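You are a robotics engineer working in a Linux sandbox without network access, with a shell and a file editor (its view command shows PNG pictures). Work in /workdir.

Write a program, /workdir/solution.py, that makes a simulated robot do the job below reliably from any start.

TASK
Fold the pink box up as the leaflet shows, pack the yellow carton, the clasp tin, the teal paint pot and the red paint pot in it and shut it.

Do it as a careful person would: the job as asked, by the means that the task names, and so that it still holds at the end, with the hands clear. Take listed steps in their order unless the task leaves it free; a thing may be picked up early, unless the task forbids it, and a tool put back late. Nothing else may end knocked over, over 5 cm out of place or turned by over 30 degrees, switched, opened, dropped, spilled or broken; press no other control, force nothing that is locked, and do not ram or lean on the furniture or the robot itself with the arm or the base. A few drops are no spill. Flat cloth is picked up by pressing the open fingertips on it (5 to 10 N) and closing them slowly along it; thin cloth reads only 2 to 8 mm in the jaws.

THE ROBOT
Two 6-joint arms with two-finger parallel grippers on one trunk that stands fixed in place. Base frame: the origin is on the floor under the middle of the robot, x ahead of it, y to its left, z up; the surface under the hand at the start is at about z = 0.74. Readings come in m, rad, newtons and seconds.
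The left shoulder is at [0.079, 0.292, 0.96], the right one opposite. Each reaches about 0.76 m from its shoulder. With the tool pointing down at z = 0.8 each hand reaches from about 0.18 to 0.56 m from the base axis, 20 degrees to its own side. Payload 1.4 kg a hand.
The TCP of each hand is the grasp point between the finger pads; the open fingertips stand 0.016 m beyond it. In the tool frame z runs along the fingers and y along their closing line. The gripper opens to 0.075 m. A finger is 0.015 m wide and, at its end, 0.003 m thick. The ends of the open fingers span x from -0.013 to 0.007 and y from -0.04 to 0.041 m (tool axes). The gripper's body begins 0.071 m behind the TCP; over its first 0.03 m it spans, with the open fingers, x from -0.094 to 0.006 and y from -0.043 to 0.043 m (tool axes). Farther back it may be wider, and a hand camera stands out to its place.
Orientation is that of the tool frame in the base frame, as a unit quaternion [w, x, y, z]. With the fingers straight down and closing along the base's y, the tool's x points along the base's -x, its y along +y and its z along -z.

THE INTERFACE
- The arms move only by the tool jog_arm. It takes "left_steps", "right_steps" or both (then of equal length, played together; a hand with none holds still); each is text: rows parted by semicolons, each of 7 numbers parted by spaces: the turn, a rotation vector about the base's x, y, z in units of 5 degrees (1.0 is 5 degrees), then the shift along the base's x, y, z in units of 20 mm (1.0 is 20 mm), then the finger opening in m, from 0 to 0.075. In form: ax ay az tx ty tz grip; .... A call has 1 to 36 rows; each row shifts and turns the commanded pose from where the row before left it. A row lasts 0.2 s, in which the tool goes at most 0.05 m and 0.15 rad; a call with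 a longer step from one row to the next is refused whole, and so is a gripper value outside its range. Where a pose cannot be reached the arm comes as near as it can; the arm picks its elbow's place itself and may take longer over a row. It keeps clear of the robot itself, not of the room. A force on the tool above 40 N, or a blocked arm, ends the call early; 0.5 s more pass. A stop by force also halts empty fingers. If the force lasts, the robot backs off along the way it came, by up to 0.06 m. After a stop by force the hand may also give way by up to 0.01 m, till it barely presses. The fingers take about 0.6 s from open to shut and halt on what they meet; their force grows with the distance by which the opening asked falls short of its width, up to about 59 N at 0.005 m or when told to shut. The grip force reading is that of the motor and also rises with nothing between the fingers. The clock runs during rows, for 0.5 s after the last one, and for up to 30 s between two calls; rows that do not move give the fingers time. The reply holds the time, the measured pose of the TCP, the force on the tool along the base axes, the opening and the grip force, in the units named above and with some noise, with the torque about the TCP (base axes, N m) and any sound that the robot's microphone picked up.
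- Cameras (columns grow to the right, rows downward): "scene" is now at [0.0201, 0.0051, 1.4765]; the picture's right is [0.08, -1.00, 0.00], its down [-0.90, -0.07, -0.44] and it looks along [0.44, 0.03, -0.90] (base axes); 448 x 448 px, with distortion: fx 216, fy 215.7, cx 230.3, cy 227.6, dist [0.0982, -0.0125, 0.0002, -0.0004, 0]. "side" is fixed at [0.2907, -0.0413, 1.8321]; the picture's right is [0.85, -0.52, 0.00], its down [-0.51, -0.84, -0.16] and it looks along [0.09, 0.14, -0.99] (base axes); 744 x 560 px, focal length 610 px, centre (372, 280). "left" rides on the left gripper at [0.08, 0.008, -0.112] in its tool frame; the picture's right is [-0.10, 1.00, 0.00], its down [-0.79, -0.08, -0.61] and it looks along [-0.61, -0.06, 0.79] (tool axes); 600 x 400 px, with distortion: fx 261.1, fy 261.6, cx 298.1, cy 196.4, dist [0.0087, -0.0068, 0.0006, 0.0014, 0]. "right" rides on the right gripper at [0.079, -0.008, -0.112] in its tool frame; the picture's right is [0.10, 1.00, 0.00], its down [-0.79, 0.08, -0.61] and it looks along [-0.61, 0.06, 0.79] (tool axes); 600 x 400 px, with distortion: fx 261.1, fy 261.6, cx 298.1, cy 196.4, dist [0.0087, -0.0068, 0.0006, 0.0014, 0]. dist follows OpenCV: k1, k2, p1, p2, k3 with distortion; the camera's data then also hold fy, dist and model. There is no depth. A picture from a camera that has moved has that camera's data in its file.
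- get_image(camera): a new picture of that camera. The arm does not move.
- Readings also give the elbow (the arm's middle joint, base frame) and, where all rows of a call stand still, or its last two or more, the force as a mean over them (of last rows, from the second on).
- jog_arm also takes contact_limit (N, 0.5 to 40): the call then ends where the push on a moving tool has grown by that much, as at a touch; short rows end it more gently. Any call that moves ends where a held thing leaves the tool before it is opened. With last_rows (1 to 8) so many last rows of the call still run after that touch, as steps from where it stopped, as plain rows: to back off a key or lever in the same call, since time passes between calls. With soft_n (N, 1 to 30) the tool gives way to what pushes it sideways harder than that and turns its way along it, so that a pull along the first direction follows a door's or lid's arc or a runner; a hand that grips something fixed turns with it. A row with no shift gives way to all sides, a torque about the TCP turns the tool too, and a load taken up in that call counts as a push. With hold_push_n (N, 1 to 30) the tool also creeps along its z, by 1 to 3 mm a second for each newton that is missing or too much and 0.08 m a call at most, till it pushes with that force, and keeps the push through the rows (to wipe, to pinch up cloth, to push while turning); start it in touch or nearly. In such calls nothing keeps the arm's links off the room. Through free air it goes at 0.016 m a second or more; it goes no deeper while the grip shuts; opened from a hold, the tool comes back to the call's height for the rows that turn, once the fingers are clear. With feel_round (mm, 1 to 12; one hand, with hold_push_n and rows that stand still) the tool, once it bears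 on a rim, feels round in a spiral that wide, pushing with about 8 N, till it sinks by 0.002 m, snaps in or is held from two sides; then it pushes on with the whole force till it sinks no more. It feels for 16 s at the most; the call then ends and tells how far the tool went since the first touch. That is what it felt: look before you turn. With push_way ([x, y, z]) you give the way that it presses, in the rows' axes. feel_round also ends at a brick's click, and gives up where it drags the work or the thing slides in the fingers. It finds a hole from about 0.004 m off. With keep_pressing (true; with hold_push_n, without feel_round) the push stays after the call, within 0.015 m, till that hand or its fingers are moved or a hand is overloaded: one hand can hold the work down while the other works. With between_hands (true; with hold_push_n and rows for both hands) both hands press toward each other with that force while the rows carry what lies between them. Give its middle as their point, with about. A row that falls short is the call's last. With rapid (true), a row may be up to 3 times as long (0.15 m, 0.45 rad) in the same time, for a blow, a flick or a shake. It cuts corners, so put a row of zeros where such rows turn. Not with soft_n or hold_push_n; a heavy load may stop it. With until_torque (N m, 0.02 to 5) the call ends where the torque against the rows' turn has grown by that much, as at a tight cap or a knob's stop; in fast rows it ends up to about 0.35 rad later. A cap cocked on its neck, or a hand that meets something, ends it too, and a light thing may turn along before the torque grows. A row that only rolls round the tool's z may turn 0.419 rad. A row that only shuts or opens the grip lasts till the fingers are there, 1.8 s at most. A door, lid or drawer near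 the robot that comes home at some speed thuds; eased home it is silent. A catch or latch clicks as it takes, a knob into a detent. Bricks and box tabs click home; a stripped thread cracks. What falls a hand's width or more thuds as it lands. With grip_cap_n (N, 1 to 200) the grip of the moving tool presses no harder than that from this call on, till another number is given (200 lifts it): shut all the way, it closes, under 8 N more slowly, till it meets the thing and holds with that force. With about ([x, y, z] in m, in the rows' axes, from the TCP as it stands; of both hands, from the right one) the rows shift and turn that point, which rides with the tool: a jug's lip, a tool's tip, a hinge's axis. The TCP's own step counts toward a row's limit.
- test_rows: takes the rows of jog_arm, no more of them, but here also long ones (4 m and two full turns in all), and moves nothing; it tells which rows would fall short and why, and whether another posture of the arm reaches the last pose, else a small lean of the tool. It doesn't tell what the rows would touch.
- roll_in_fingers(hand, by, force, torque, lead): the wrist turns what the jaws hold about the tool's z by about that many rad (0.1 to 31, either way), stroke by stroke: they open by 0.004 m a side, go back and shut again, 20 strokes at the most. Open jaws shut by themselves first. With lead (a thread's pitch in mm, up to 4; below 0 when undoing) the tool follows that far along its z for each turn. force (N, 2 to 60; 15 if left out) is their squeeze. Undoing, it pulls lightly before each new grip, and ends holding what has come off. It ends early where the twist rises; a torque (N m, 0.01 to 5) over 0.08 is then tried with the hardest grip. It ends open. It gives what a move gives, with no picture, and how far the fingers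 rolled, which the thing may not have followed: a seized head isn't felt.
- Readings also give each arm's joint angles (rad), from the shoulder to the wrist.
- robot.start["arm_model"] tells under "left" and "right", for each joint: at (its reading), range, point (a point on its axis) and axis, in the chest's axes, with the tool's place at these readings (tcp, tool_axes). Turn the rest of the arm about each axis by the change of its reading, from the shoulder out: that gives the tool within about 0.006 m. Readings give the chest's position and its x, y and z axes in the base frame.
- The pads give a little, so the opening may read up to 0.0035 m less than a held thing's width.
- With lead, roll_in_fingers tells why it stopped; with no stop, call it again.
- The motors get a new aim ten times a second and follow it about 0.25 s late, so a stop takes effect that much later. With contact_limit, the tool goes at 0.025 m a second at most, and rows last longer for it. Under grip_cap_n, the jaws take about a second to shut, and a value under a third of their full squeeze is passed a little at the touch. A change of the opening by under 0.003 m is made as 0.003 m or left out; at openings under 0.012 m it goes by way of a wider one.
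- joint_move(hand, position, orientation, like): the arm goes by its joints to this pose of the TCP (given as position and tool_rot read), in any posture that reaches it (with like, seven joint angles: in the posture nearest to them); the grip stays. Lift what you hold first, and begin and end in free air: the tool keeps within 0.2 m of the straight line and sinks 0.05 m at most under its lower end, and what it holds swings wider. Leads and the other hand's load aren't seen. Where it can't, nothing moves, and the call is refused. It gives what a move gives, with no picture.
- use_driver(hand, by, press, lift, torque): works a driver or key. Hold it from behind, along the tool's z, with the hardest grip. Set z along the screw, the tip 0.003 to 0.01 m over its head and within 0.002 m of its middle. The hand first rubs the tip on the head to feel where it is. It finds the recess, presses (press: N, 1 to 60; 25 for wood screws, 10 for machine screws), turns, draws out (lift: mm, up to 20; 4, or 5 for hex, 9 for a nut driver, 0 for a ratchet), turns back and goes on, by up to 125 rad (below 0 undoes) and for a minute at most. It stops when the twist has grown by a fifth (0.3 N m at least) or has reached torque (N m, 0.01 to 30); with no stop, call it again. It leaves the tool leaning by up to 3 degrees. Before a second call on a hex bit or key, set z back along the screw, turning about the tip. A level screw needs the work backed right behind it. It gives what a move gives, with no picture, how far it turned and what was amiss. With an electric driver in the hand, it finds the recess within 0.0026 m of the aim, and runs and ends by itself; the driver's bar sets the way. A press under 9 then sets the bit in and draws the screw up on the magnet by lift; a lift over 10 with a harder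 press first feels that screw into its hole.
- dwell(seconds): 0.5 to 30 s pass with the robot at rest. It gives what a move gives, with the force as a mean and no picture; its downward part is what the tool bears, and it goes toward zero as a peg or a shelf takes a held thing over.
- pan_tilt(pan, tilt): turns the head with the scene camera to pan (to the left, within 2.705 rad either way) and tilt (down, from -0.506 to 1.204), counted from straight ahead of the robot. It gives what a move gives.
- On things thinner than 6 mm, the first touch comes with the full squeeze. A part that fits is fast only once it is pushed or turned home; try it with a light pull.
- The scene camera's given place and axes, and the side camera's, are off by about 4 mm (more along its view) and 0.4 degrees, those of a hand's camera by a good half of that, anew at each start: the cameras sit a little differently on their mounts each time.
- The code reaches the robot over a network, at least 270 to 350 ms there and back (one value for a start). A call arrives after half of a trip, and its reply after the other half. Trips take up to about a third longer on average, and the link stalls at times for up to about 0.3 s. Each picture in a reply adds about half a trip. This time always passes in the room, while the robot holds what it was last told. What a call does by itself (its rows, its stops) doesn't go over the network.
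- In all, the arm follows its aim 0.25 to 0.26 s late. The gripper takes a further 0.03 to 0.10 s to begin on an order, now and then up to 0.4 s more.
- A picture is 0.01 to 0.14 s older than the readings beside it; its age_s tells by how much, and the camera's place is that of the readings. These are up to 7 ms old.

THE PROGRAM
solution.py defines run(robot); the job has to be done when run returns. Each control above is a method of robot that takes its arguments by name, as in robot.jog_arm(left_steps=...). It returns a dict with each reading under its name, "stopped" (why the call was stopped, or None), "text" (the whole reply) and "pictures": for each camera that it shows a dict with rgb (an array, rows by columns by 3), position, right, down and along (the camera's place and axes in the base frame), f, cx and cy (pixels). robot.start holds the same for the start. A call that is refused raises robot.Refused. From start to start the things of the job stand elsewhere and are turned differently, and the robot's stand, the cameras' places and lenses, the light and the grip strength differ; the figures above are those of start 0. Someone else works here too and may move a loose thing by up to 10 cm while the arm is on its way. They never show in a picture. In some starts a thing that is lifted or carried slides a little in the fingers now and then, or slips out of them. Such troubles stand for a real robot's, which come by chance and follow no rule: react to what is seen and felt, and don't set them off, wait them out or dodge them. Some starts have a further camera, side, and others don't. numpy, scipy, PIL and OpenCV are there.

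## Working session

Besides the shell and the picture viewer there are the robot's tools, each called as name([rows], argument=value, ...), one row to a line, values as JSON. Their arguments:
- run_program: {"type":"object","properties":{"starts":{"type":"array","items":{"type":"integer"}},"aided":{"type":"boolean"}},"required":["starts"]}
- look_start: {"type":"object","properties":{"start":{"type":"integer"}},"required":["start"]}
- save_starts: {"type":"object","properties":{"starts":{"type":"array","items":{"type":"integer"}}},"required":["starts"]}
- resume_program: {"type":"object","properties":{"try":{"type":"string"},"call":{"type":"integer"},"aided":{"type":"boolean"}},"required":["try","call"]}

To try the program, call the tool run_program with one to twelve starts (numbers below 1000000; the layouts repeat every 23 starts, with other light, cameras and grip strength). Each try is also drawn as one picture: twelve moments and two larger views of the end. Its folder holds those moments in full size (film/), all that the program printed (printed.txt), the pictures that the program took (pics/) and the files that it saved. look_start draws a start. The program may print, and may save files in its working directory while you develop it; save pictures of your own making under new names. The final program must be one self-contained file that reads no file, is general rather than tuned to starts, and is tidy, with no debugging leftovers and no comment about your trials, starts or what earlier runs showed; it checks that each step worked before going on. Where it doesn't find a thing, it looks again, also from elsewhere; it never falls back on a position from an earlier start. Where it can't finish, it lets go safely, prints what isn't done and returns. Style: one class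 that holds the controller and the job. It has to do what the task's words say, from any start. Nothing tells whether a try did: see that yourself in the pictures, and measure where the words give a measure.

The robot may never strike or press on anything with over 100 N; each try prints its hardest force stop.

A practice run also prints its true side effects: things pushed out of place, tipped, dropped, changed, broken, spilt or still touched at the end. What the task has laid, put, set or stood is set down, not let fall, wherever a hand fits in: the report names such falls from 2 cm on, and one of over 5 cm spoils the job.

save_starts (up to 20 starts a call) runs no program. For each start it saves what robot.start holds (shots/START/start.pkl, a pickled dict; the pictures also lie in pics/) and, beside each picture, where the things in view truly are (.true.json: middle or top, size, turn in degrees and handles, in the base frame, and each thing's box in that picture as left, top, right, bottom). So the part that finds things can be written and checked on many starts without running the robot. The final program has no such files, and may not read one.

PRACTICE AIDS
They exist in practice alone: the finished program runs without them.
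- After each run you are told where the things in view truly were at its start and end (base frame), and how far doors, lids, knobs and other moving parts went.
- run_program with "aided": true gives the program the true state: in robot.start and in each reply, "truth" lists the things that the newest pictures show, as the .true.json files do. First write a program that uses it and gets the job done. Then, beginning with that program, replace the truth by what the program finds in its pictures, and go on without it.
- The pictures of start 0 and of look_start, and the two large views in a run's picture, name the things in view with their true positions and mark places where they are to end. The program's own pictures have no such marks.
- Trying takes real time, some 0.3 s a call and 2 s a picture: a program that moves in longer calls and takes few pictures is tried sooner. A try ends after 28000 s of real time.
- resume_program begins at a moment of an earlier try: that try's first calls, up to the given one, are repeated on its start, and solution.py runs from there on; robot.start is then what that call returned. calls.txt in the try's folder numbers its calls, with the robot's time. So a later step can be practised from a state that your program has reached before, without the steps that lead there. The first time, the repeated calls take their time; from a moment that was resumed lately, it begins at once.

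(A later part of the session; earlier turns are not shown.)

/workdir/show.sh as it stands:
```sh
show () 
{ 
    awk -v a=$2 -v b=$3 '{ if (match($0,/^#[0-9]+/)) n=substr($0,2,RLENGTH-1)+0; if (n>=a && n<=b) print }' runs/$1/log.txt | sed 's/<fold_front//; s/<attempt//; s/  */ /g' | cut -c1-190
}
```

```bash
cd /workdir; cat lat.py; python lat.py 065 | cut -c1-250; . ./show.sh; ls runs/065_start74 runs/065_start74/film; cat runs/065_start74/calls.txt | sed -n 238,262p | cut -c1-260
```

```text
import glob,re,sys
for f in sorted(sum((glob.glob('runs/%s*/log.txt'%a) for a in sys.argv[1:]),[])):
    L=open(f).read().split('\n'); st=dict(FW=0,WT=0,IW=0); out=[]; on=False
    for l in L:
        for k,v in re.findall(r'\b(FW|WT|IW|LFE|RFE)=(-?\d+)',l): st[k]=int(v)
        if 'MARK fold_front' in l or 'TROUBLE' in l and on: break
        if on and '>>' in l: out.append('CLICK%d'%l.count('click') if 'click' in l else '(%s)'%l[10:24]); continue
        if re.match(r'#\d+ t\d+ (latch|press<latch)',l):
            on=True; m=re.search(r'tip \[ *(\S+) +(\S+) +([-\d.]+) *\] err \[ *(\S+) +(\S+) +([-\d.]+) *\] F \[ *(\S+) +(\S+) +([-\d]+)\] w(\d+)',l)
            out.append('%s%d/%d/%d v%.0f z%.0f w%s'%('P' if 'press' in l else '',st['FW'],st['WT'],st['IW'],float(m[2]),float(m[3]),m[10]))
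    print(f[5:16],' | '.join(out))
065_start66 89/84/80 v-55 z8 w20 | 89/76/93 v-61 z16 w16 | 89/70/110 v-63 z18 w9 | 89/70/110 v-63 z18 w9 | CLICK2 | 89/82/98 v-64 z3 w9 | 89/82/98 v-63 z5 w9 | 89/82/98 v-67 z10 w56 | 89/82/98 v-67 z60 w56
065_start68 91/70/106 v-52 z10 w20 | 91/70/106 v-62 z20 w16 | 91/70/111 v-61 z21 w8 | 91/70/111 v-61 z21 w8 | 91/70/111 v-66 z12 w9 | 91/70/111 v-61 z18 w9 | 89/74/96 v-60 z20 w16 | 89/70/110 v-61 z20 w9 | 89/70/110 v-62 z20 w8 | CLICK2 | 89/82/98 v-
065_start69 89/80/88 v-54 z9 w19 | 89/75/95 v-61 z17 w16 | 89/70/110 v-62 z18 w8 | 89/70/110 v-62 z18 w8 | 89/78/102 v-65 z4 w9 | CLICK2 | 89/80/100 v-63 z7 w9 | 89/80/100 v-66 z12 w56 | 89/80/100 v-65 z61 w56
065_start70 88/75/92 v-57 z10 w20 | 88/73/99 v-64 z18 w17 | 90/70/110 v-65 z20 w8 | 90/70/110 v-65 z20 w8 | CLICK2 | 90/82/99 v-66 z3 w10 | 90/82/99 v-65 z7 w9 | 90/82/99 v-66 z12 w56 | 90/82/99 v-66 z62 w56
065_start71 88/76/88 v-56 z10 w20 | 88/75/96 v-62 z17 w15 | 90/70/110 v-63 z18 w8 | 90/70/110 v-64 z18 w9 | CLICK2 | 90/82/98 v-65 z3 w9 | 90/82/98 v-64 z5 w9 | 90/82/98 v-66 z11 w56 | 90/82/98 v-65 z62 w56
065_start72 91/89/72 v-53 z11 w22 | ( stopped in ro) | 89/76/94 v-62 z19 w15 | 89/71/110 v-64 z19 w9 | 89/71/110 v-64 z18 w9 | CLICK2 | 89/81/100 v-66 z5 w9 | 89/81/100 v-64 z8 w9 | 89/81/100 v-68 z12 w56 | 89/81/100 v-69 z60 w56
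065_start73 91/70/105 v-51 z10 w20 | 91/70/105 v-60 z18 w16 | 91/70/110 v-59 z19 w9 | 91/70/110 v-59 z19 w9 | 91/70/110 v-62 z6 w9 | CLICK2 | 91/80/100 v-60 z7 w9 | 91/80/100 v-65 z10 w56 | 91/80/100 v-65 z61 w56
065_start74 89/80/88 v-57 z9 w18 | 89/77/92 v-63 z18 w17 | 89/70/110 v-65 z18 w8 | 89/70/110 v-65 z18 w8 | 90/70/110 v-67 z6 w8 | 90/70/110 v-66 z9 w8 | 90/70/108 v-65 z20 w15 | 90/70/110 v-66 z21 w8 | 90/70/110 v-66 z21 w8 | 90/70/110 v-72 z12 w8 | 
065_start75 88/84/81 v-55 z10 w20 | ( stopped in ro) | 88/74/96 v-64 z20 w15 | 88/70/110 v-65 z20 w9 | 88/70/110 v-65 z20 w9 | CLICK2 | 88/82/99 v-66 z5 w9 | 88/82/99 v-65 z8 w9 | 88/82/99 v-67 z12 w56 | 88/82/99 v-67 z62 w56
065_start76 89/81/85 v-56 z9 w20 | ( stopped in ro) | 89/74/97 v-65 z18 w16 | 90/70/110 v-66 z18 w9 | 90/70/110 v-66 z19 w9 | 90/70/110 v-71 z9 w9 | 90/70/110 v-66 z13 w8 | 90/70/108 v-67 z20 w16 | 90/70/108 v-66 z21 w9 | 90/70/108 v-66 z21 w9 | 90/7
065_start77 89/80/87 v-54 z10 w19 | ( stopped in ro) | 89/74/97 v-63 z19 w15 | 89/70/110 v-64 z18 w8 | 89/70/110 v-64 z18 w9 | CLICK2 | 89/80/100 v-65 z4 w9 | 89/80/100 v-64 z6 w9 | 89/80/100 v-66 z12 w56 | 89/80/100 v-68 z62 w56
065_start78 91/71/105 v-54 z10 w20 | 91/71/105 v-62 z20 w16 | 91/71/109 v-61 z20 w9 | 91/71/109 v-61 z20 w9 | CLICK2 | 91/83/98 v-64 z5 w10 | 91/83/98 v-62 z8 w9 | 91/83/98 v-64 z11 w56 | 91/83/98 v-67 z62 w56
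runs/065_start74:
calls.txt
film
film.png
log.txt
pics
printed.txt
shot_004.pkl
shot_007.pkl
shot_009.pkl
shot_011.pkl
shot_013.pkl
shot_015.pkl
shot_017.pkl
shot_019.pkl
shot_021.pkl
shot_024.pkl
shot_026.pkl
shot_028.pkl
shot_030.pkl
shot_032.pkl
shot_034.pkl
shot_036.pkl
shot_038.pkl
shot_042.pkl
shot_046.pkl
shot_048.pkl
shot_060.pkl
shot_064.pkl
shot_079.pkl
shot_081.pkl
shot_101.pkl
shot_109.pkl
shot_130.pkl
shot_157.pkl
shot_209.pkl
shot_218.pkl
shot_281.pkl
shot_340.pkl
solution.py

runs/065_start74/film:
00_0s.png
01_20s.png
02_63s.png
03_83s.png
04_130s.png
05_164s.png
06_231s.png
07_289s.png
08_405s.png
09_502s.png
10_656s.png
11_726s.png
238 471.6 s jog_arm
239 473.4 s jog_arm
240 474.5 s jog_arm
241 475.8 s jog_arm
242 477.4 s jog_arm
243 478.6 s jog_arm
244 480.6 s jog_arm
245 481.7 s jog_arm
246 483.0 s jog_arm
247 484.6 s jog_arm
248 485.7 s jog_arm
249 487.9 s jog_arm
250 488.9 s jog_arm
251 490.2 s jog_arm
252 491.9 s jog_arm
253 493.1 s jog_arm
254 495.0 s jog_arm
255 496.1 s jog_arm
256 497.4 s jog_arm
257 499.0 s jog_arm
258 500.1 s jog_arm
259 502.2 s jog_arm
260 503.3 s jog_arm
261 504.4 s jog_arm
262 505.7 s jog_arm
```

```bash
cd /workdir; cat devlib.py; cat stub.py; cat src/50_job.py
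```

```text
"""development wrapper: builds box.py from src/, counts calls, prints truth, saves/restores state"""
import glob,pickle,os,sys,numpy as np,cv2,time,importlib.util
from PIL import Image
np.set_printoptions(precision=1,suppress=True,linewidth=220)
SRC=''.join(open(f).read() for f in sorted(glob.glob('/workdir/src/*.py')))
import types,linecache
box=types.ModuleType('box'); sys.modules['box']=box
linecache.cache['box.py']=(len(SRC),None,SRC.splitlines(True),'box.py')
exec(compile(SRC,'box.py','exec'),box.__dict__)
from box import *
AB={'left side':'LS','right side':'RS','left front ear':'LFE','right front ear':'RFE','left back ear':'LBE','right back ear':'RBE','front wall':'FW','wall top':'WT','inner wall':'IW','back wall':'BW','lid':'LID','left wing':'LW','right wing':'RW','flap':'FL'}
_LOG=[None]
def log(*a):
    if _LOG[0] is None: _LOG[0]=open('log.txt','w')
    print(*a,file=_LOG[0],flush=True)
class Proxy:
    watch=False
    def __init__(s,robot): s.r=robot; s.start=robot.start; s.n=0; s.T={}; s.Refused=robot.Refused; s.note(robot.start); s.t=robot.start['t']; s.said=None
    def note(s,r):
        t=r.get('truth') or []
        s.fresh=t['things'] if isinstance(t,dict) else t
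        for x in s.fresh:
            o=s.T.get(x['name'])
            if o and s.watch and x['name'] in list(THINGS)+['pink box'] and np.linalg.norm(np.subtract(o['centre'],x['centre']))>0.02: log('   !! #%d %s moved %s -> %s'%(s.n,x['name'],o['centre'],x['centre']))
        for x in s.fresh: s.T[x['name'].replace('pink box ','').replace('lid wing','wing').replace('lid flap','flap')]=x
    def __getattr__(s,k):
        def f(**kw):
            r=getattr(s.r,k)(**kw); s.n+=1; s.note(r); s.t=r.get('t',s.t); s.last=r
            ex=[l for l in r['text'].split('\n') if l and not l.startswith(('t:','left_','right_','chest','head','left joints','right joints','stops so far'))]
            if ex and k!='get_image': log('   >> #%d'%s.n,' | '.join(ex)[:260])
            return r
        return f
class Dev(BoxPacker):
    def __init__(s,robot):
        p=Proxy(robot); s.log=[]; s.said={}; s.clicks=0
        if robot.start['t']>0.5:
            q=np.r_[robot.start['left_joint angles'],robot.start['right_joint angles']]
            fs=glob.glob('/workdir/states/%d_*.pkl'%round(robot.start['t']))+glob.glob('/workdir/states/%d_*.pkl'%(round(robot.start['t'])-1))
            d,f=min((np.abs(pickle.load(open(f,'rb'))['q']-q).max()-1e-12*os.path.getmtime(f),f) for f in fs)
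            st=pickle.load(open(f,'rb')); s.__dict__.update(st['d']); p.n=st['n']; p.T={**st['T'],**p.T}; p.start=dict(robot.start,pictures=st['pics'])
            s.__dict__.setdefault('glare',dict.fromkeys(SIDE,0.0)); s.packed={k:s.things[k] for k in s.packed}; s.robot=p; s.reading=robot.start; s.rims=s.borders(); log('resumed',st['name'],'#',p.n,'dq %.4f'%d)
        else: super().__init__(p)
    def mark(s,name):
        s.said={}
        s.reading=s.robot.dwell(seconds=0.5)
        d={k:v for k,v in s.__dict__.items() if k not in('robot','reading','log','said')}
        pics={k:dict(v,rgb=np.broadcast_to(np.uint8(0),v['rgb'].shape)) for k,v in s.robot.start['pictures'].items()}
        pickle.dump(dict(d=d,n=s.robot.n,name=name,T=s.robot.T,pics=pics,q=np.r_[s.reading['left_joint angles'],s.reading['right_joint angles']]),open('/workdir/states/%d_%d.pkl'%(round(s.reading['t']),time.time_ns()),'wb'))
        log('== MARK',name,'call',s.robot.n,'t%.0f'%s.robot.t,s.tr())
    def tr(s):
        now={x['name'] for x in s.robot.fresh}; T=s.robot.T
        o=' '.join('%s=%.0f'%(a,T[k]['now']) for k,a in AB.items() if k in T and T[k]['name'] in now and abs(T[k]['now']-s.said.get(k,0))>1.5)
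        s.said.update({k:T[k]['now'] for k in AB if k in T and abs(T[k]['now']-s.said.get(k,0))>1.5})
        b=T.get('pink box')
        return o+(' | %.0f %.0f %.0f y%.0f t%s'%(*np.array(b['centre'])*1e3-ORIGIN,b['yaw'],b['tilt']) if b and 'pink box' in now else '')
    fine=()
    def move(s,paths,*a,**k):
        f=sys._getframe(1)
        while f.f_code.co_name in('go','insist'): f=f.f_back
        if f.f_code.co_name in s.fine and max(map(len,paths.values()))>1 and len(paths)==1:
            (h,aims),=paths.items()
            return all(s.move({h:[a]},**k) for i,a in enumerate(aims) if i==0 or a is not aims[i-1])
        ok=super().move(paths,*a,**k)
        names=[]; f=sys._getframe(1)
        while f and f.f_code.co_filename=='box.py': names.append('%s'%f.f_code.co_name); f=f.f_back
        names=[n for n in names if n not in('go','insist')]
        s.show(*paths,tag='<'.join(names[:3])+('' if ok else ' STOP'))
        return ok
    def note(s,*w): log('   note',*[np.round(x,2) if isinstance(x,float) else x for x in w],*(['T',tplace(s,w[1])] if len(w)>1 and isinstance(w[1],str) and w[1] in s.robot.T and 'yaw' in s.robot.T[w[1]] else []))
    def measure(s,picture,names):
        ok=super().measure(picture,names); T=s.robot.T
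        log('   LOOK #%d'%s.robot.n,'share %.2f'%ok,s.place,*(['err',s.place-tplace(s,'pink box')] if 'pink box' in T else []),' '.join('%s %.0f/%s'%(AB[k],s.folds[k],'%.0f'%T[k]['now'] if k in T else '?') for k in names))
        return ok
    def withdraw(s):
        import traceback
        if sys.exc_info()[0]: log('   TROUBLE #%d'%s.robot.n,repr(sys.exc_info()[1]),[x.name for x in traceback.extract_tb(sys.exc_info()[2])])
        super().withdraw()
    def loc(s,p): return about(EZ,-s.place[2])@(p-flat(s.place))
    def show(s,*hands,tag='',finger=None):
        o=[]
        for h in hands:
            o.append('%s tip %s err %s F %s w%.0f'%(h[0],s.loc(s.tip(h,finger)),about(EZ,-s.place[2])@(s.true_pose(h)[0]-s.aim[h].tcp),np.round(about(EZ,-s.place[2])@s.reading[h+'_contact_force']).astype(int),s.opening(h)))
        log('#%d t%.0f %s'%(s.robot.n,s.robot.t,tag),*o,s.tr())
    def draw(s,picture,place,folds):
        im=picture['rgb'].copy(); _,_,px,_,lone=s.edges(picture,s.frames(place,folds))
        for u,l in zip(px,lone): cv2.circle(im,tuple(int(round(v)) for v in u),1,(0,200,0) if l else (0,0,255),-1)
        return im
    def shoot(s,camera):
        p=super().shoot(camera); s.last_pic=None
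        pickle.dump(dict(pic={k:v for k,v in p.items() if k!='smooth'},place=s.place,folds=s.folds,T=s.robot.T,fresh=[x['name'] for x in s.robot.fresh],cam=camera,aim=s.aim),open('shot_%03d.pkl'%s.robot.n,'wb'))
        return p
def loadshot(f):
    d=pickle.load(open(f,'rb')); d['pic']['smooth']=cv2.GaussianBlur(d['pic']['rgb'].astype(np.float32),(0,0),0.7); return d
def bare():
    b=Dev.__new__(Dev); b.place=np.zeros(3); b.folds=dict.fromkeys(PANELS,0.0); b.rims=b.borders(); b.things={}; return b
def sheet(ims,cols=3,out='/workdir/v/m.png',scale=1):
    ims=[cv2.resize(i,(600,int(i.shape[0]*600/i.shape[1]))) if i.shape[1]!=600 else i for i in ims]; h=max(i.shape[0] for i in ims)
    ims=[np.pad(i,((0,h-i.shape[0]),(0,0),(0,0))) for i in ims]; ims+=[ims[0]*0]*(-len(ims)%cols)
    im=np.vstack([np.hstack(ims[i:i+cols]) for i in range(0,len(ims),cols)])
    Image.fromarray(cv2.resize(im,None,fx=scale,fy=scale,interpolation=cv2.INTER_AREA)).save(out)
def relocate(d,name,hand,to):
    """dev only: move an item by truth"""
    t=d.robot.T[name]; p=np.array(t['centre'])*1e3-ORIGIN; h=t['size'][2]*1e3; w=t['size'][1]*1e3
    base=np.array([60,300*SIDE[hand],0]); rad=unit(flat(p-base)); pitch=np.clip((np.linalg.norm(flat(p-base))-440)/5,0,38)
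    out=about(EZ,t['yaw'])@EY if 'carton' in name else np.cross(EZ,rad)
    R=d.stance(hand,out,0,pitch); a=d.tip_at(flat(p,5),R,min(75,w+24))
    if pitch>5: a=a._replace(tcp=flat(p,max(h/2,17)))
    d.travel({hand:a._replace(tcp=a.tcp+30*EZ)}); d.settle(hand,within=2); d.go(hand,a,speed=80)
    g=a._replace(grip=0); d.go(hand,g,grip_cap_n=15); w2=d.opening(hand)
    to=flat(to,a.tcp[2]); b=g._replace(tcp=to+1*EZ,axes=d.stance(hand,EY,0,pitch))
    d.travel({hand:b._replace(tcp=to+12*EZ)},over=80); d.go(hand,b,speed=40); d.go(hand,b._replace(grip=min(75,w+20)),grip_cap_n=200); d.let_go(hand)
    print(name,'w %.1f'%w2,'->',d.robot.T[name]['centre'],d.robot.T[name]['tilt'])
def lk(d,hand,u,v,folds,**k):
    n=d.look(hand,u,v,folds,**k); print('look',n,d.place,{AB[k]:round(d.folds[k]) for k in folds},'T:',d.tr())
P0=np.array([[104,7,-145],[105,-20,-146],[82,-20,-133],[-2,15,-59],[3,-53,-62],[3,53,-62],[-88,52,-87],[-94,-55,-80],[6,-59,-114],[6,59,-114],[-69,47,-148],[-94,-55,-120],[0,0,0]],float)
def margin(aim,hand='right'):
    P=P0.copy(); P[4:10,1]+=np.sign(P[4:10,1])*aim.grip/75*17
    if hand=='left': P[:,1]*=-1
    W=aim.tcp+(P+(0,0,16))@aim.axes.T
    return (W[:,0]-157+np.clip(W[:,2]-124,0,None)*3).min()
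def state(pat):
    st=pickle.load(open(sorted(glob.glob('/workdir/states/%s_*.pkl'%pat))[-1],'rb')); b=bare(); b.__dict__.update(st['d']); return b

def tplace(d,name):
    t=d.robot.T[name]; return np.array([t['centre'][0]*1e3,t['centre'][1]*1e3,t['yaw']])

def play(robot,first=None,last=None,fine=()):
    import traceback
    d=Dev(robot); d.robot.watch=False; out=[]; d.fine=fine
    steps=list(d.steps().values()); names=[f.__name__ for f in steps]
    k=names.index(first) if first else (names.index(d.done)+1 if hasattr(d,'done') else 0)
    try:
        for f in steps[k:names.index(last)+1 if last else None]:
            n0=d.robot.n
            if not d.attempt(f): raise Stuck('gave up')
            d.done=f.__name__; d.mark(f.__name__); out.append('%s#%d'%(f.__name__,d.robot.n))
        if not last: d.withdraw()
    except Exception as e:
        log(traceback.format_exc()); out.append('FAIL#%d %s: %r'%(d.robot.n,f.__name__,e))
    print(*out,'t%.0f'%d.robot.t)
    return d
import sys; sys.path.insert(0,'/workdir')
from devlib import *
def run(robot):
    play(robot)

    # ------------------------------------------------------------------ the job

    def survey(self):
        """Finds the blank and the things, and calibrates the hands on the blank."""
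        for pan in 0, -0.3, 0.3:
            if self.find_box(self.overview(pan)) and self.calibrate():
                break
        else:
            raise Stuck("the blank cannot be seen")
        picture = self.overview()
        if not self.find_things(picture):
            self.seek_things()
        self.table = self.bridged(self.bare_table(picture), 36)
        self.choose_lane()

    def showing(self, picture):
        """How clearly a picture shows each thing at its place in the box."""
        self.things = {name: self.slot(name) for name in THINGS}
        return {name: self.match(picture, name, place, 13, 1.3)[1] for name, place in self.things.items()}

    def pack_all(self):
        """Packs the things; those that then do not show in the box are looked for on the table."""
        self.seek_things()
        for _ in range(3):
            for name in THINGS:
                if name not in self.packed:
                    self.pack(name)
            self.packed = {name: self.slot(name) for name, score in self.showing(self.look(0, 30)).items() if score > 0.3}
            if len(self.packed) < len(THINGS):
                self.find_things(self.overview())
                places = {name: self.things.get(name, self.slot(name)) for name in THINGS}
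                self.packed = {name: place for name, place in places.items() if self.inside(place)}
            if len(self.packed) == len(THINGS):
                return
        raise Stuck("the things would not stay in the box")

    def close(self):
        """Shuts the lid; it stays down by itself only with its flap inside the front wall."""
        if self.folds["back wall"] > 30:
            self.look(0, 0, "back wall", "lid", guesses=(SHUT, AJAR))
        self.folds.update(AJAR)
        self.swing_lid("right")
        self.tuck_flap("left")
        picture = self.look(0, 0, "back wall", "lid", guesses=(SHUT, AJAR))
        self.note("showing", self.showing(picture))
        if self.folds["back wall"] + self.folds["lid"] < 170 or np.mean(list(self.showing(picture).values())) > 0.45:
            raise Stuck("the lid did not stay shut")

    def steps(self):
        return {"finding the blank and the things": self.survey, "clearing the way": self.clear_the_way,
                "laying the blank straight": self.lay_blank, "raising the side walls": self.fold_sides,
                "turning the ears in": self.fold_ears, "making the front wall": self.fold_front,
                "folding the wings": self.fold_wings, "folding the flap": self.fold_flap,
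                "packing the things": self.pack_all, "shutting the lid": self.close}

    def withdraw(self):
        """Lets go of everything and takes the hands out of the way."""
        for hand in SIDE:
            with suppress(Stuck, self.robot.Refused):
                self.sync(hand)
                self.release(hand, min(75.0, self.opening(hand) + 20))
        for hand in SIDE:
            with suppress(Stuck, self.robot.Refused):
                self.park(hand)

    def attempt(self, step):
        """Does a step, and begins it afresh if it gets stuck; tells whether it was done."""
        for _ in range(3):
            try:
                step()
                return True
            except (Stuck, self.robot.Refused) as trouble:
                print("Trouble:", trouble)
                self.withdraw()
        return False

    def work(self):
        left = list(itertools.dropwhile(lambda step: self.attempt(step[1]), self.steps().items()))
        self.withdraw()
        print("Not done: " + ", ".join(name for name, _ in left) if left else "The box is folded, packed and shut.")

    def note(self, *words):
        pass
```

```bash
cd /workdir; . ./show.sh; show 065_start74 282 345 | cut -c1-175; show 065_start76 255 292 | cut -c1-175
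```

```text
#282 t548 travel<roll_front r tip [ 22. -178.9 11.4] err [-0.1 0. -0.6] F [0 0 3] w0 | 414 40 2 y-45 t0
#283 t550 roll_front l tip [-87.6 20.7 67.7] err [-0.9 0.7 -1.3] F [ 0 0 -3] w2 LS=75 LFE=82 FW=50 WT=48 IW=56 | 411 44 32 y-45 t16
#284 t552 roll_front r tip [ 22.4 -156.9 11.4] err [0.2 7.7 3.2] F [0 0 4] w0 | 411 44 32 y-45 t16
#285 t554 roll_front r tip [ 22.1 -141.2 39.6] err [ 0.1 11.2 6.3] F [ 0 1 -1] w0 l tip [-88.9 20.9 12.1] err [-2.3 0.8 -1.9] F [ 4 3 12] w2 LS=90 LFE=87 | 413 42 1 y-45 t0
#286 t556 roll_front r tip [ 23.4 -130.4 55.9] err [-0.1 11.1 6.8] F [ 0 0 -3] w0 | 413 42 1 y-45 t0
#287 t558 roll_front r tip [ 26. -119. 68.6] err [-0.3 10.3 7.2] F [ 0 0 -2] w8 | 413 42 1 y-45 t0
#288 t559 roll_front r tip [ 29.6 -106. 73.5] err [-0. 9.8 5.8] F [0 0 3] w21 | 413 42 1 y-45 t0
#289 t560 roll_front r tip [ 33.7 -92.3 74.5] err [0.5 8.3 5.8] F [-2 -2 2] w34 | 413 42 1 y-45 t0
#290 t562 roll_front r tip [ 36.2 -76.7 76. ] err [0.1 7.5 6.1] F [-1 -3 1] w34 | 413 42 1 y-45 t0
#291 t563 roll_front r tip [ 39.2 -60.6 74.3] err [1.1 7.9 4.6] F [ 0 -4 1] w37 | 413 42 1 y-45 t0
#292 t564 roll_front r tip [ 38.9 -47.1 62.1] err [0.7 7.7 5.3] F [-1 -4 6] w44 RS=90 RFE=93 FW=61 WT=58 IW=62 | 413 42 1 y-45 t0
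#293 t566 roll_front r tip [ 39.6 -27.3 58.3] err [ 1.3 24.3 18.9] F [-1 -6 16] w50 LS=92 RS=87 LFE=107 RFE=88 FW=78 IW=60 | 413 42 1 y-45 t0
#294 t567 roll_front r tip [ 41.7 -14.2 44.8] err [ 3.4 38. 19. ] F [-1 -1 14] w40 RS=85 FW=82 WT=45 IW=74 | 413 42 1 y-45 t0
#295 t569 roll_front r tip [ 41.3 -17.2 29.8] err [ 3. 37.6 15.1] F [-1 -3 25] w30 FW=87 WT=31 IW=88 | 413 42 1 y-44 t0
#296 t570 roll_front r tip [ 41.3 -18.8 23. ] err [ 3.1 36.1 16.9] F [-1 -2 28] w26 RFE=90 FW=90 WT=27 IW=93 | 413 42 1 y-44 t0
#297 t571 roll_front r tip [ 40.9 -17.4 24.5] err [ 2.6 37.5 18.4] F [-1 -2 26] w27 RFE=96 | 413 42 1 y-44 t0
#298 t573 latch r tip [ 41.7 -19.6 25.9] err [ 3.4 38.1 15.8] F [ 0 3 20] w20 WT=33 IW=90 | 413 42 1 y-44 t0
#299 t574 latch r tip [ 39.7 -42.1 24.7] err [ 1.5 21.6 4.7] F [1 2 3] w16 LS=90 RS=89 LFE=89 RFE=89 FW=86 WT=58 | 409 40 1 y-46 t0
#300 t575 latch r tip [ 37.7 -48.6 21.5] err [-0.3 11.7 1.5] F [ 1 -1 1] w0 WT=62 IW=85 | 409 40 1 y-47 t0
#301 t576 latch r tip [ 37.6 -48.8 21.5] err [-0.4 11.5 1.5] F [ 0 -2 2] w0 | 409 40 1 y-47 t0
#302 t578 latch r tip [ 41.2 -54.2 0.9] err [ 2.9 6.4 -9. ] F [-1 -1 11] w0 FW=88 WT=76 IW=89 | 409 40 1 y-47 t0
#303 t579 latch r tip [ 39.4 -52.9 6.9] err [ 1.3 7.6 -2. ] F [ 1 9 -1] w0 | 409 40 1 y-47 t0
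#304 t580 latch r tip [ 38.2 -51.5 19.7] err [-0. 12.8 -0.2] F [ 0 7 -2] w16 WT=73 IW=91 | 407 38 2 y-47 t1
#305 t582 latch r tip [ 36.9 -53.2 20.7] err [-1.1 7.4 0.8] F [0 1 2] w0 WT=69 IW=81 | 407 38 1 y-47 t0
#306 t583 latch r tip [ 37. -53.3 20.6] err [-1. 7.3 0.7] F [0 0 1] w0 | 407 38 1 y-47 t0
#307 t585 latch r tip [ 40.4 -57.4 0.4] err [ 2.1 3.4 -9.5] F [ 0 4 16] w0 WT=76 IW=89 | 407 38 1 y-47 t0
#308 t586 latch r tip [ 38.5 -54.6 7.5] err [ 0.4 6. -1.4] F [ 1 7 -2] w0 IW=87 | 407 38 1 y-47 t0
#309 t588 latch r tip [ 38.8 -52.7 19.3] err [ 0.6 11.6 -0.6] F [ 1 6 -3] w16 WT=74 IW=89 | 406 38 2 y-48 t0
#310 t589 latch r tip [ 38.2 -53.9 20.9] err [0.2 6.8 0.9] F [-1 -4 2] w0 WT=70 IW=80 | 406 38 1 y-48 t0
#311 t590 latch r tip [ 38.2 -53.8 21. ] err [0.2 6.9 1. ] F [ 0 -4 1] w0 | 406 38 1 y-48 t0
#312 t592 latch r tip [ 40.8 -59. -0.4] err [ 2.5 1.9 -10.2] F [ 0 0 19] w0 WT=76 IW=89 | 406 38 1 y-48 t0
#313 t593 latch r tip [ 39.6 -56.4 5.5] err [ 1.6 4.3 -3.4] F [ 0 4 -3] w0 | 406 38 1 y-48 t0
#314 t594 latch r tip [ 40. -53.5 18.9] err [ 1.7 10.9 -1. ] F [-2 4 -4] w16 WT=74 | 405 37 2 y-48 t0
#315 t596 latch r tip [ 38.6 -54.6 20.1] err [0.6 6.1 0.1] F [ 0 -4 2] w0 WT=69 IW=80 | 405 37 1 y-48 t0
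#316 t597 latch r tip [ 38.6 -54.6 20.1] err [0.6 6.1 0.1] F [ 0 -4 2] w0 | 405 37 1 y-48 t0
#317 t599 latch r tip [ 41.6 -60.8 -0.5] err [ 3.3 0.1 -10.4] F [-1 2 20] w0 WT=77 IW=89 | 405 37 1 y-48 t0
#318 t600 latch r tip [ 39.1 -56.9 5.4] err [ 1. 3.9 -3.5] F [ 0 0 -2] w0 IW=86 | 405 37 1 y-48 t0
#319 t601 latch r tip [ 38.6 -38.7 13.2] err [ 0.4 25.8 1.2] F [-1 4 -2] w56 | 401 34 1 y-50 t0
#320 t602 latch r tip [ 37.8 -63.8 59. ] err [-0.3 2. -3. ] F [ 0 3 -2] w56 RS=87 LFE=87 RFE=85 FW=53 WT=54 IW=64 | 403 35 1 y-48 t0
#321 t604 let_go<latch r tip [ 37. -65.8 119.9] err [-1.1 0.2 -2. ] F [ 0 0 -1] w56 | 403 35 1 y-48 t0
#322 t605 release l tip [-87.2 15.5 13.6] err [-0.7 -4.3 -0.4] F [1 0 0] w2 | 408 35 2 y-46 t0
#323 t607 release l tip [-87.5 16.8 13.2] err [-1. -3. -0.8] F [2 0 0] w44 LS=83 RS=84 LFE=85 RFE=83 WT=52 IW=61 | 408 35 1 y-46 t0
#324 t608 release l tip [-89.5 16.9 85. ] err [-2.9 -3. 1. ] F [-1 0 -3] w44 | 408 35 1 y-46 t0
 TROUBLE #324 Stuck('the tabs of the inner wall did not snap in') ['attempt', 'fold_front']
#325 t609 release<withdraw l tip [-89.4 16.9 85.1] err [0.1 0. 0.1] F [ 0 0 -2] w44 | 408 35 1 y-46 t0
#326 t610 release<withdraw l tip [-89.4 18.5 85.4] err [0.1 1.6 0.4] F [-1 -1 -2] w64 | 408 35 1 y-46 t0
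#327 t612 release<withdraw l tip [-90.1 18.6 156.5] err [-0.6 1.6 1.4] F [ 0 1 -2] w64 | 408 35 1 y-46 t0
#328 t613 release<withdraw r tip [ 37.6 -64.9 120.9] err [0.1 0.1 0. ] F [ 0 0 -1] w56 | 408 35 1 y-46 t0
#329 t614 release<withdraw r tip [ 37.7 -65.1 121.6] err [ 0.1 -0.1 0.6] F [ 0 -2 -1] w75 | 408 35 1 y-46 t0
#330 t615 release<withdraw r tip [ 37.8 -68.5 191.5] err [ 0.3 -3.4 0.6] F [ 0 0 -2] w75 | 408 35 1 y-46 t0
#331 t618 travel<park<withdraw l tip [-279.6 60.7 264.8] err [ 2.1 3.1 -0.1] F [ 2 -1 -1] w64 | 408 35 1 y-46 t0
#332 t623 travel<park<withdraw r tip [ 115.4 -340.4 265.8] err [ 1.3 -2. 0.9] F [1 2 2] w75 | 408 35 1 y-46 t0
#333 t626 travel<grasp_side l tip [-82. 24. 14.5] err [4.4 3.8 0.5] F [0 1 2] w44 | 408 35 1 y-46 t0
#334 t627 settle<grasp_side l tip [-86.3 21.2 12.7] err [ 0.2 1.1 -1.3] F [3 2 0] w44 | 408 35 1 y-46 t0
#335 t628 settle<grasp_side l tip [-87. 19.8 12.8] err [-0.4 -0.2 -1.2] F [ 3 2 -1] w44 | 408 35 1 y-46 t0
#336 t632 grasp_side l tip [-86.1 19.2 14.4] err [ 0.3 -0.8 0.4] F [-1 0 0] w2 LS=89 LFE=87 FW=52 | 410 36 2 y-45 t0
#337 t635 carry l tip [-86.2 19.1 14.3] err [ 0.2 -0.8 0.3] F [-1 0 1] w2 | 410 36 2 y-45 t0
#338 t638 travel<glance r tip [ 1.3 -47. 143.7] err [-2.2 -2.8 1.4] F [-1 -7 -1] w0 | 410 36 2 y-45 t0
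#339 t640 travel<glance r tip [ 4.1 -43.3 142.1] err [ 0.4 0.8 -0.3] F [-1 2 1] w0 | 410 35 2 y-45 t0
 LOOK #340 share 0.49 [414.2 36.4 -45.5] err [ 4.2 1.4 -0.5] 
#341 t646 travel<roll_front r tip [ 22.2 -177.4 12.3] err [0.1 1.6 0.3] F [ 0 -1 2] w0 | 410 35 2 y-45 t0
#342 t647 settle<roll_front r tip [ 22.3 -177.8 12.2] err [0.3 1.1 0.2] F [-1 1 -2] w0 | 410 35 2 y-45 t0
#343 t649 roll_front l tip [-89.1 19.3 67.4] err [-2.6 -0.6 -1.6] F [ 0 0 -3] w2 LS=75 LFE=82 WT=47 IW=56 | 404 39 32 y-45 t15
#344 t650 roll_front r tip [ 23.6 -157.4 11.5] err [1.5 7.3 3.4] F [ 0 -1 2] w0 | 404 39 32 y-45 t15
#345 t653 roll_front r tip [ 23.1 -140.9 40.2] err [ 1.1 11.6 6.9] F [ 0 0 -3] w0 l tip [-89.2 20.1 12.5] err [-2.7 0.1 -1.5] F [ 0 0 14] w2 LS=89 LFE=87 | 408 37 1 y-45 t0
#255 t472 roll_front r tip [ 36.6 -66.1 70.1] err [-1.4 2.8 0.7] F [-2 -7 2] w38 LFE=90 RFE=93 FW=91 WT=17 IW=10 | 410 45 1 y-44 t0
#256 t473 roll_front r tip [ 36.1 -51.4 56.6] err [-1.8 3.9 0. ] F [-1 -7 4] w44 RFE=97 WT=43 IW=14 | 411 45 1 y-43 t0
#257 t474 roll_front r tip [ 37.3 -46.8 40.6] err [-0.5 5.9 2. ] F [-1 -4 6] w50 RS=85 WT=67 | 411 45 1 y-43 t0
#258 t476 roll_front r tip [ 37. -47.5 26.1] err [-0.9 6.5 1. ] F [-1 -8 8] w41 RS=90 RFE=93 WT=98 | 411 45 1 y-43 t0
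#259 t477 roll_front r tip [ 38.1 -51.7 13.7] err [ 0.1 5. -0.8] F [-1 -6 8] w29 IW=49 | 411 45 1 y-43 t0
#260 t478 roll_front r tip [ 38.3 -51.4 5.9] err [ 0.3 5.4 -0.1] F [-1 -9 5] w29 RFE=90 IW=56 | 411 45 1 y-43 t0
#261 t479 roll_front r tip [ 38.2 -51.1 6.9] err [0.2 5.7 0.9] F [ 0 -1 0] w29 | 411 45 2 y-43 t0
 >> #262 stopped in row 1 (right hand): the held thing left the tool; the commanded pose is now the measured one
#263 t482 move l tip [-95.9 24.6 13. ] err [-5.3 2.7 -1. ] F [ 0 2 23] w2 r tip [ 39.1 -55.5 9.4] err [ 1.1 4.3 -0.6] F [ 1 6 -4] w20 LS=92 RS=89 FW=89 WT=81 IW=85 | 411 45 3 
#263 t482 latch r tip [ 39.1 -55.5 9.4] err [ 1.1 4.3 -0.6] F [ 1 6 -4] w20 | 411 45 3 y-43 t1
 >> #264 stopped in row 2 (right hand): the held thing left the tool; the commanded pose is now the measured one
#265 t486 move l tip [-95.7 23. 13.1] err [-5.1 1.1 -0.9] F [-4 0 19] w2 r tip [ 37.8 -64.7 17.6] err [-0.2 0.4 -2.4] F [ 1 4 -5] w16 WT=74 IW=97 | 408 42 4 y-45 t2
#265 t486 latch r tip [ 37.8 -64.7 17.6] err [-0.2 0.4 -2.4] F [ 1 4 -5] w16 | 408 42 4 y-45 t2
#266 t487 latch r tip [ 38.2 -66.1 18.5] err [ 0.3 -4.7 -1.5] F [ 0 -8 0] w9 FW=90 WT=70 IW=110 | 409 42 4 y-45 t2
#267 t488 latch r tip [ 38.2 -66.1 18.6] err [ 0.3 -4.7 -1.4] F [-1 -6 0] w9 | 409 42 4 y-45 t2
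#268 t490 latch r tip [ 38.2 -70.7 9.1] err [ 0.4 -9.2 -1. ] F [ 0 0 27] w9 | 409 42 1 y-45 t0
#269 t491 latch r tip [ 37.6 -66.4 13.3] err [-0.2 -5.2 4.3] F [1 2 9] w8 | 409 42 1 y-45 t0
#270 t492 latch r tip [ 38.2 -66.8 19.9] err [ 0.2 -1.9 -0.1] F [ 0 3 -1] w16 IW=108 | 409 42 2 y-45 t0
#271 t494 latch r tip [ 37.2 -66.2 20.7] err [-0.7 -5. 0.7] F [1 3 2] w9 | 408 42 2 y-45 t0
#272 t495 latch r tip [ 37.2 -66.3 20.6] err [-0.7 -5.1 0.6] F [2 2 0] w9 | 408 42 2 y-45 t0
#273 t497 latch r tip [ 38.1 -73.1 10. ] err [ 0.3 -11.4 -0.1] F [-2 -5 33] w9 WT=72 | 408 42 1 y-45 t0
#274 t498 latch r tip [ 38.8 -67.3 17. ] err [ 1. -5.9 8. ] F [-1 -6 18] w9 | 408 42 1 y-45 t0
#275 t499 latch r tip [ 40.2 -67.2 19.8] err [ 2.2 -2.2 -0.2] F [ 0 2 -2] w16 WT=74 IW=105 | 408 42 1 y-45 t0
#276 t501 latch r tip [ 39.4 -66.1 21.3] err [ 1.6 -4.8 1.3] F [-1 -8 0] w9 | 408 42 2 y-45 t0
#277 t502 latch r tip [ 39.4 -66.1 21.3] err [ 1.6 -4.8 1.3] F [-1 -7 -1] w9 | 408 42 2 y-45 t0
#278 t504 latch r tip [ 38.8 -73. 11.4] err [ 1. -11.4 1.3] F [ 0 -2 35] w9 WT=76 | 408 42 1 y-45 t0
#279 t505 latch r tip [ 39.6 -66.9 18.7] err [ 1.7 -5.6 9.7] F [ 1 2 17] w9 | 408 42 1 y-45 t0
#280 t506 latch r tip [ 40.6 -66.3 20.3] err [ 2.5 -1.3 0.3] F [ 0 3 -2] w16 IW=103 | 408 42 1 y-45 t0
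#281 t508 latch r tip [ 38.9 -66.2 21. ] err [ 1. -5. 1.] F [1 2 0] w9 WT=77 | 408 42 2 y-45 t0
#282 t509 latch r tip [ 38.9 -66.2 21. ] err [ 1. -5. 1.] F [1 2 0] w9 | 408 42 2 y-45 t0
 >> #283 heard: click, click
#283 t511 latch r tip [ 38.6 -68. 1.1] err [ 0.7 -6.6 -8.9] F [ 1 -1 19] w9 WT=86 IW=94 | 408 42 1 y-45 t0
#284 t512 latch r tip [ 38.2 -66. 4.8] err [ 0.3 -4.7 -4.1] F [ 1 -2 -4] w9 | 408 42 2 y-45 t0
#285 t514 latch r tip [ 39.1 -66.2 12. ] err [ 1.1 -0.2 -0. ] F [ 1 5 -1] w56 | 408 42 2 y-45 t0
#286 t515 latch r tip [ 39.1 -66.6 62.4] err [ 1.1 -0.5 0.4] F [ 0 0 -3] w56 | 408 42 1 y-45 t0
#287 t517 let_go<latch r tip [ 39.5 -65.1 119. ] err [ 1.4 1. -2.9] F [-1 1 -2] w56 | 408 42 1 y-45 t0
#288 t518 release l tip [-94.1 22. 14.6] err [-3.6 0.2 0.6] F [2 3 8] w2 | 408 42 2 y-45 t0
#289 t519 release l tip [-92.7 21.3 13.3] err [-2.4 -0.4 -0.7] F [0 0 2] w44 | 408 42 1 y-45 t0
#290 t521 release l tip [-92.7 21.1 81.8] err [-2.3 -0.6 -2.2] F [ 1 1 -3] w44 | 408 42 1 y-45 t0
== MARK fold_front call 291 t522 LS=91 RS=89 LFE=90 RFE=90 LBE=82 RBE=82 FW=89 WT=85 IW=94 | 408 42 1 y-45 t0
#292 t527 travel<park<grasp_side r tip [ 110.8 -336.1 266.8] err [-0.5 0.2 1.8] F [1 1 1] w56 | 408 42 1 y-45 t0
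```

```bash
cd /workdir; cat src/10_arm.py
```

```text
class BoxPacker:
    """Drives both arms, reads the cameras and does the job."""

    def __init__(self, robot):
        self.robot = robot
        self.reading = robot.start
        self.skew = {hand: np.zeros(15) for hand in SIDE}
        self.mount, self.sent, self.aim, self.lead, self.heading = {}, {}, {}, {}, {}
        for hand in SIDE:
            self.sync(hand)
            tcp, axes = self.sent[hand]
            eye, view = self.read_place(robot.start["pictures"][hand])
            self.mount[hand] = axes.T @ (eye - tcp), axes.T @ view
        self.place = np.zeros(3)
        self.folds = dict.fromkeys(PANELS, 0.0)
        self.rims = self.borders()
        self.things, self.packed = {}, {}
        self.table, self.lane, self.clicks = None, 0.0, 0
        self.glare = dict.fromkeys(SIDE, 0.0)

    # ------------------------------------------------------------------ kinematics

    @staticmethod
    def forward(hand, q):
        """TCP, tool axes and Jacobian of an ideal arm at these joint angles."""
        side = SIDE[hand]
        radial = flat(polar(np.degrees(-side * q[0])))
        level = np.array([-radial[1], radial[0], 0])
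        base = np.array([60.0, 300 * side, 220])
        shoulder = base + 20 * radial
        slopes = q[1], q[1] + q[2] - ELBOW_KINK, q[1] + q[2] + q[3]
        upper, lower, last = (radial * np.sin(a) + EZ * np.cos(a) for a in slopes)
        elbow = shoulder + UPPER_ARM * upper
        cuff = elbow + FOREARM * lower
        wrist = cuff + WRIST * last
        pivot = np.cross(last, level)
        z = last * np.sin(q[4]) - side * level * np.cos(q[4])
        x = -turn(-side * z * q[5]) @ pivot
        axes = np.column_stack([x, np.cross(z, x), z])
        tcp = wrist + axes @ WRIST_TO_TCP
        joints = np.array([-side * EZ, level, level, level, side * pivot, -side * z])
        arms = tcp - np.array([base, shoulder, elbow, cuff, wrist, wrist])
        return tcp, axes, np.hstack([np.cross(joints, arms), joints]).T

    @staticmethod
    def inverse(hand, tcp, axes):
        """Joint angles of an ideal arm for this pose; the elbow is nearly straight where it is too far."""
        side = SIDE[hand]
        wrist = tcp - axes @ WRIST_TO_TCP - (60, 300 * side, 220)
        radial = unit(flat(wrist))
        level = np.array([-radial[1], radial[0], 0])
        z = axes[:, 2]
        pitch = np.arctan2(z @ radial, -z[2])
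        out, up = wrist @ radial - 20 - WRIST * np.sin(pitch), wrist[2] + WRIST * np.cos(pitch)
        bend = np.arccos(np.clip((out ** 2 + up ** 2 - UPPER_ARM ** 2 - FOREARM ** 2)
                                 / (2 * UPPER_ARM * FOREARM), -1, 0.985))
        lift = np.arctan2(out, up) - np.arctan2(FOREARM * np.sin(bend), UPPER_ARM + FOREARM * np.cos(bend))
        pivot = radial * np.cos(pitch) + EZ * np.sin(pitch)
        roll = np.arctan2(np.cross(pivot, axes[:, 0]) @ z, -pivot @ axes[:, 0])
        return np.array([-side * np.arctan2(radial[1], radial[0]), lift, bend + ELBOW_KINK,
                         np.pi - pitch - lift - bend - ELBOW_KINK,
                         np.pi / 2 + side * np.arcsin(z @ level), side * roll])

    def angles(self, hand):
        """The joint angles as they are read."""
        tcp = 1e3 * np.array(self.reading[hand + "_position"]) - ORIGIN
        axes = Rotation.from_quat(np.roll(self.reading[hand + "_tool_rot"], -1)).as_matrix()
        return self.inverse(hand, tcp, axes)

    def true_pose(self, hand, q=None, skew=None):
        """Where the tool truly is at these readings (the present ones by default)."""
        skew = self.skew[hand] if skew is None else skew
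        tcp, axes, _ = self.forward(hand, (self.angles(hand) if q is None else q) + skew[:6])
        return tcp + skew[6:9], axes

    def joints(self, hand, aim):
        """The readings at which the tool truly is at its aim."""
        return self.inverse(hand, aim.tcp - self.skew[hand][6:9], aim.axes) - self.skew[hand][:6]

    def slack(self, hand, aim):
        """How far the arm is from its joint limits and from full stretch at this aim (rad)."""
        q = self.joints(hand, aim)
        return min(*(q - JOINT_RANGE[:, 0]), *(JOINT_RANGE[:, 1] - q), (q[2] - ELBOW_KINK - 0.25) / 2)

    # ------------------------------------------------------------------ moving

    @staticmethod
    def stance(hand, out, tilt=0.0, pitch=0.0):
        """Tool axes with the jaws closing along `out`.

        The hand leans towards `out` by `tilt` and towards its camera by `pitch`. The camera is on
        the robot's side or on the hand's own.
        """
        camera = np.cross(EZ, out)
        camera = camera * np.sign(camera @ (-1, 0.7 * SIDE[hand], 0))
        upright = np.column_stack([camera, np.cross(camera, EZ), -EZ])
        return about(np.cross(EZ, out), tilt) @ about(np.cross(EZ, camera), pitch) @ upright

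    @staticmethod
    def tip_at(point, axes, grip=0.0, finger=None, force=(0, 0, 0)):
        """The aim that puts a fingertip at a point: the one on the side `finger`, else their middle."""
        shift = 0 if finger is None else np.sign(axes[:, 1] @ finger) * grip / 2
        return Aim(point - axes @ (0, shift, FINGER_END), axes, grip, np.array(force, float))

    def tip(self, hand, finger=None):
        """Where that fingertip is now."""
        tcp, axes = self.true_pose(hand)
        return tcp - self.tip_at(np.zeros(3), axes, self.opening(hand), finger).tcp

    def opening(self, hand):
        return 1e3 * self.reading[hand + "_gripper_width"]

    def sync(self, hand):
        """Takes the measured pose for the commanded one."""
        self.sent[hand] = self.forward(hand, self.angles(hand))[:2]
        grip = self.aim[hand].grip if hand in self.aim else min(75.0, self.opening(hand))
        self.aim[hand] = Aim(*self.true_pose(hand), grip, np.zeros(3))
        self.lead[hand], self.heading[hand] = np.zeros(6), np.zeros(6)

    def rows(self, hand, aims, speed):
        """The jog rows along straight lines through the aims, made up for the give and friction of the joints."""
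        rows, start, (tcp, axes), heading = [], self.aim[hand], self.sent[hand], self.heading[hand]
        before = self.joints(hand, start)
        for index, end in enumerate(aims):
            swing = turn_of(end.axes @ start.axes.T)
            count = max(1, int(np.ceil(max(np.linalg.norm(end.tcp - start.tcp) / (0.2 * speed),
                                           np.linalg.norm(swing) / 0.14))))
            for part in np.arange(1, count + 1) / count:
                aim = Aim(start.tcp + part * (end.tcp - start.tcp), turn(part * swing) @ start.axes,
                          start.grip + part * (end.grip - start.grip), start.force + part * (end.force - start.force))
                q = self.joints(hand, aim)
                heading, before = np.clip(heading + (q - before) / 0.002, -1, 1), q
                load = np.r_[aim.force, np.cross(FINGER_END * aim.axes[:, 2], aim.force)] @ self.forward(hand, q)[2]
                q = q + self.lead[hand] + JOINT_FRICTION * heading + load / JOINT_STIFFNESS
                next_tcp, next_axes, _ = self.forward(hand, np.clip(q, *(JOINT_RANGE + (0.02, -0.02)).T))
                step = np.r_[np.degrees(turn_of(next_axes @ axes.T)) / 5, (next_tcp - tcp) / 20]
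                split = int(max(np.linalg.norm(step[:3]) / 1.7, np.linalg.norm(step[3:]) / 2.45)) + 1
                text = " ".join(f"{x:.4f}" for x in (*step / split, aim.grip / 1e3))
                tcp, axes = next_tcp, next_axes
                rows += [Row(text, aim, (tcp, axes), heading, aims[index:])] * split
            start = end
        return rows

    def move(self, paths, speed=200.0, laden=False, **options):
        """Takes each hand in `paths` through its aims; tells whether they got there unhindered.

        Card that springs out of the fingers ends a call, too. Unless the hand is `laden`, it goes on then.
        """
        rows = {hand: self.rows(hand, aims, speed) for hand, aims in paths.items()}
        length = max(map(len, rows.values()))
        for own in rows.values():
            own += [own[-1]._replace(text=f"0 0 0 0 0 0 {own[-1].aim.grip / 1e3:.4f}")] * (length - len(own))
        for first in range(0, length, 36):
            steps = {hand + "_steps": ";".join(row.text for row in own[first:first + 36]) for hand, own in rows.items()}
            self.reading = self.robot.jog_arm(**steps, **options)
            self.clicks += self.reading["text"].count("click")
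            ended = re.search(r"(?:stopped in|out of reach.*?) row (\d+)", self.reading["text"])
            last = {hand: own[:first + (int(ended[1]) if ended else 36)][-1] for hand, own in rows.items()}
            for hand, row in last.items():
                _, self.aim[hand], self.sent[hand], self.heading[hand], _ = row
            if self.reading["stopped"]:
                onward = "left the tool" in self.reading["text"] and not laden
                rest = {hand: [aim] for hand, aim in self.aim.items() if hand not in paths and aim.force.any()}
                rest.update({hand: row.rest for hand, row in last.items() if onward})
                for hand in SIDE:
                    self.sync(hand)
                return bool(rest) and self.move(rest, speed, **options) and onward
            if ended:
                return False
        return True

    def go(self, hand, *aims, **options):
        return self.move({hand: aims}, **options)

    def shifted(self, hand, shift, **changes):
        """The hand's present aim, shifted and without force."""
        aim = self.aim[hand]
        return aim._replace(**{"tcp": aim.tcp + shift, "force": np.zeros(3), **changes})

    def route(self, hand, goal, over):
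        """Aims that lead to the goal by the joints, with the TCP at least `over` high on the way."""
        ends = [aim._replace(tcp=flat(aim.tcp, max(over, aim.tcp[2])), force=np.zeros(3))
                for aim in (self.aim[hand], goal)]
        first, last = (self.joints(hand, aim) for aim in ends)
        count = 1 + int(max(np.linalg.norm(ends[1].tcp - ends[0].tcp) / 35,
                            np.linalg.norm(turn_of(ends[1].axes @ ends[0].axes.T)) / 0.13))
        aims = ends[:1] if ends[0].tcp[2] > self.aim[hand].tcp[2] + 1 else []
        for part in np.arange(1, count + 1) / count:
            tcp, axes = self.true_pose(hand, first + part * (last - first))
            aims.append(goal._replace(tcp=flat(tcp, max(tcp[2], over)), axes=axes, force=np.zeros(3)))
        return aims + [goal]

    def travel(self, goals, over=110.0):
        """Brings each hand in `goals` to its aim through free air."""
        for _ in range(2):
            for hand in goals:
                self.lead[hand] = np.zeros(6)
            arrived = self.move({hand: self.route(hand, goal, over) for hand, goal in goals.items()})
            astray = [hand for hand, goal in goals.items() if not arrived or self.error(hand) > 6.5
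                      or np.abs(self.joints(hand, goal) - self.angles(hand)).max() > 0.025]
            for hand in astray:
                self.sync(hand)
            if not arrived:
                raise Stuck("an arm was stopped on its way")
            if not astray:
                return

    def error(self, hand):
        return np.linalg.norm(self.true_pose(hand)[0] - self.aim[hand].tcp)

    def settle(self, *hands, within=0.8):
        """Makes up for what the soft joints fall short of the aim."""
        for _ in range(3):
            off = [hand for hand in hands if self.error(hand) > within]
            if not off:
                return
            for hand in off:
                short = np.clip(self.joints(hand, self.aim[hand]) - self.angles(hand), -0.03, 0.03)
                self.lead[hand] += 0.75 * short
                self.heading[hand] = np.clip(self.heading[hand] + np.clip(short / 0.002, -1.2, 1.2), -1, 1)
            self.move({hand: [self.aim[hand]] for hand in off})

    def parked(self, hand):
        return Aim(np.array([250.0, 280 * SIDE[hand], 280]), self.stance(hand, EY, pitch=20),
                   self.aim[hand].grip, np.zeros(3))

    def park(self, *hands):
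        goals = {hand: self.parked(hand) for hand in hands
                 if np.linalg.norm(self.aim[hand].tcp - self.parked(hand).tcp) > 20}
        if goals:
            self.travel(goals, over=130)

    def swing_aside(self):
        """Both hands from their parking places to where they hide nothing from the head camera."""
        aims = {}
        for hand, side in SIDE.items():
            swing, base = about(EZ, 45 * side), np.array([60.0, 300 * side, 0])
            aim = self.parked(hand)
            aims[hand] = aim._replace(tcp=base + swing @ (aim.tcp - base), axes=swing @ aim.axes)
        self.travel(aims)
```

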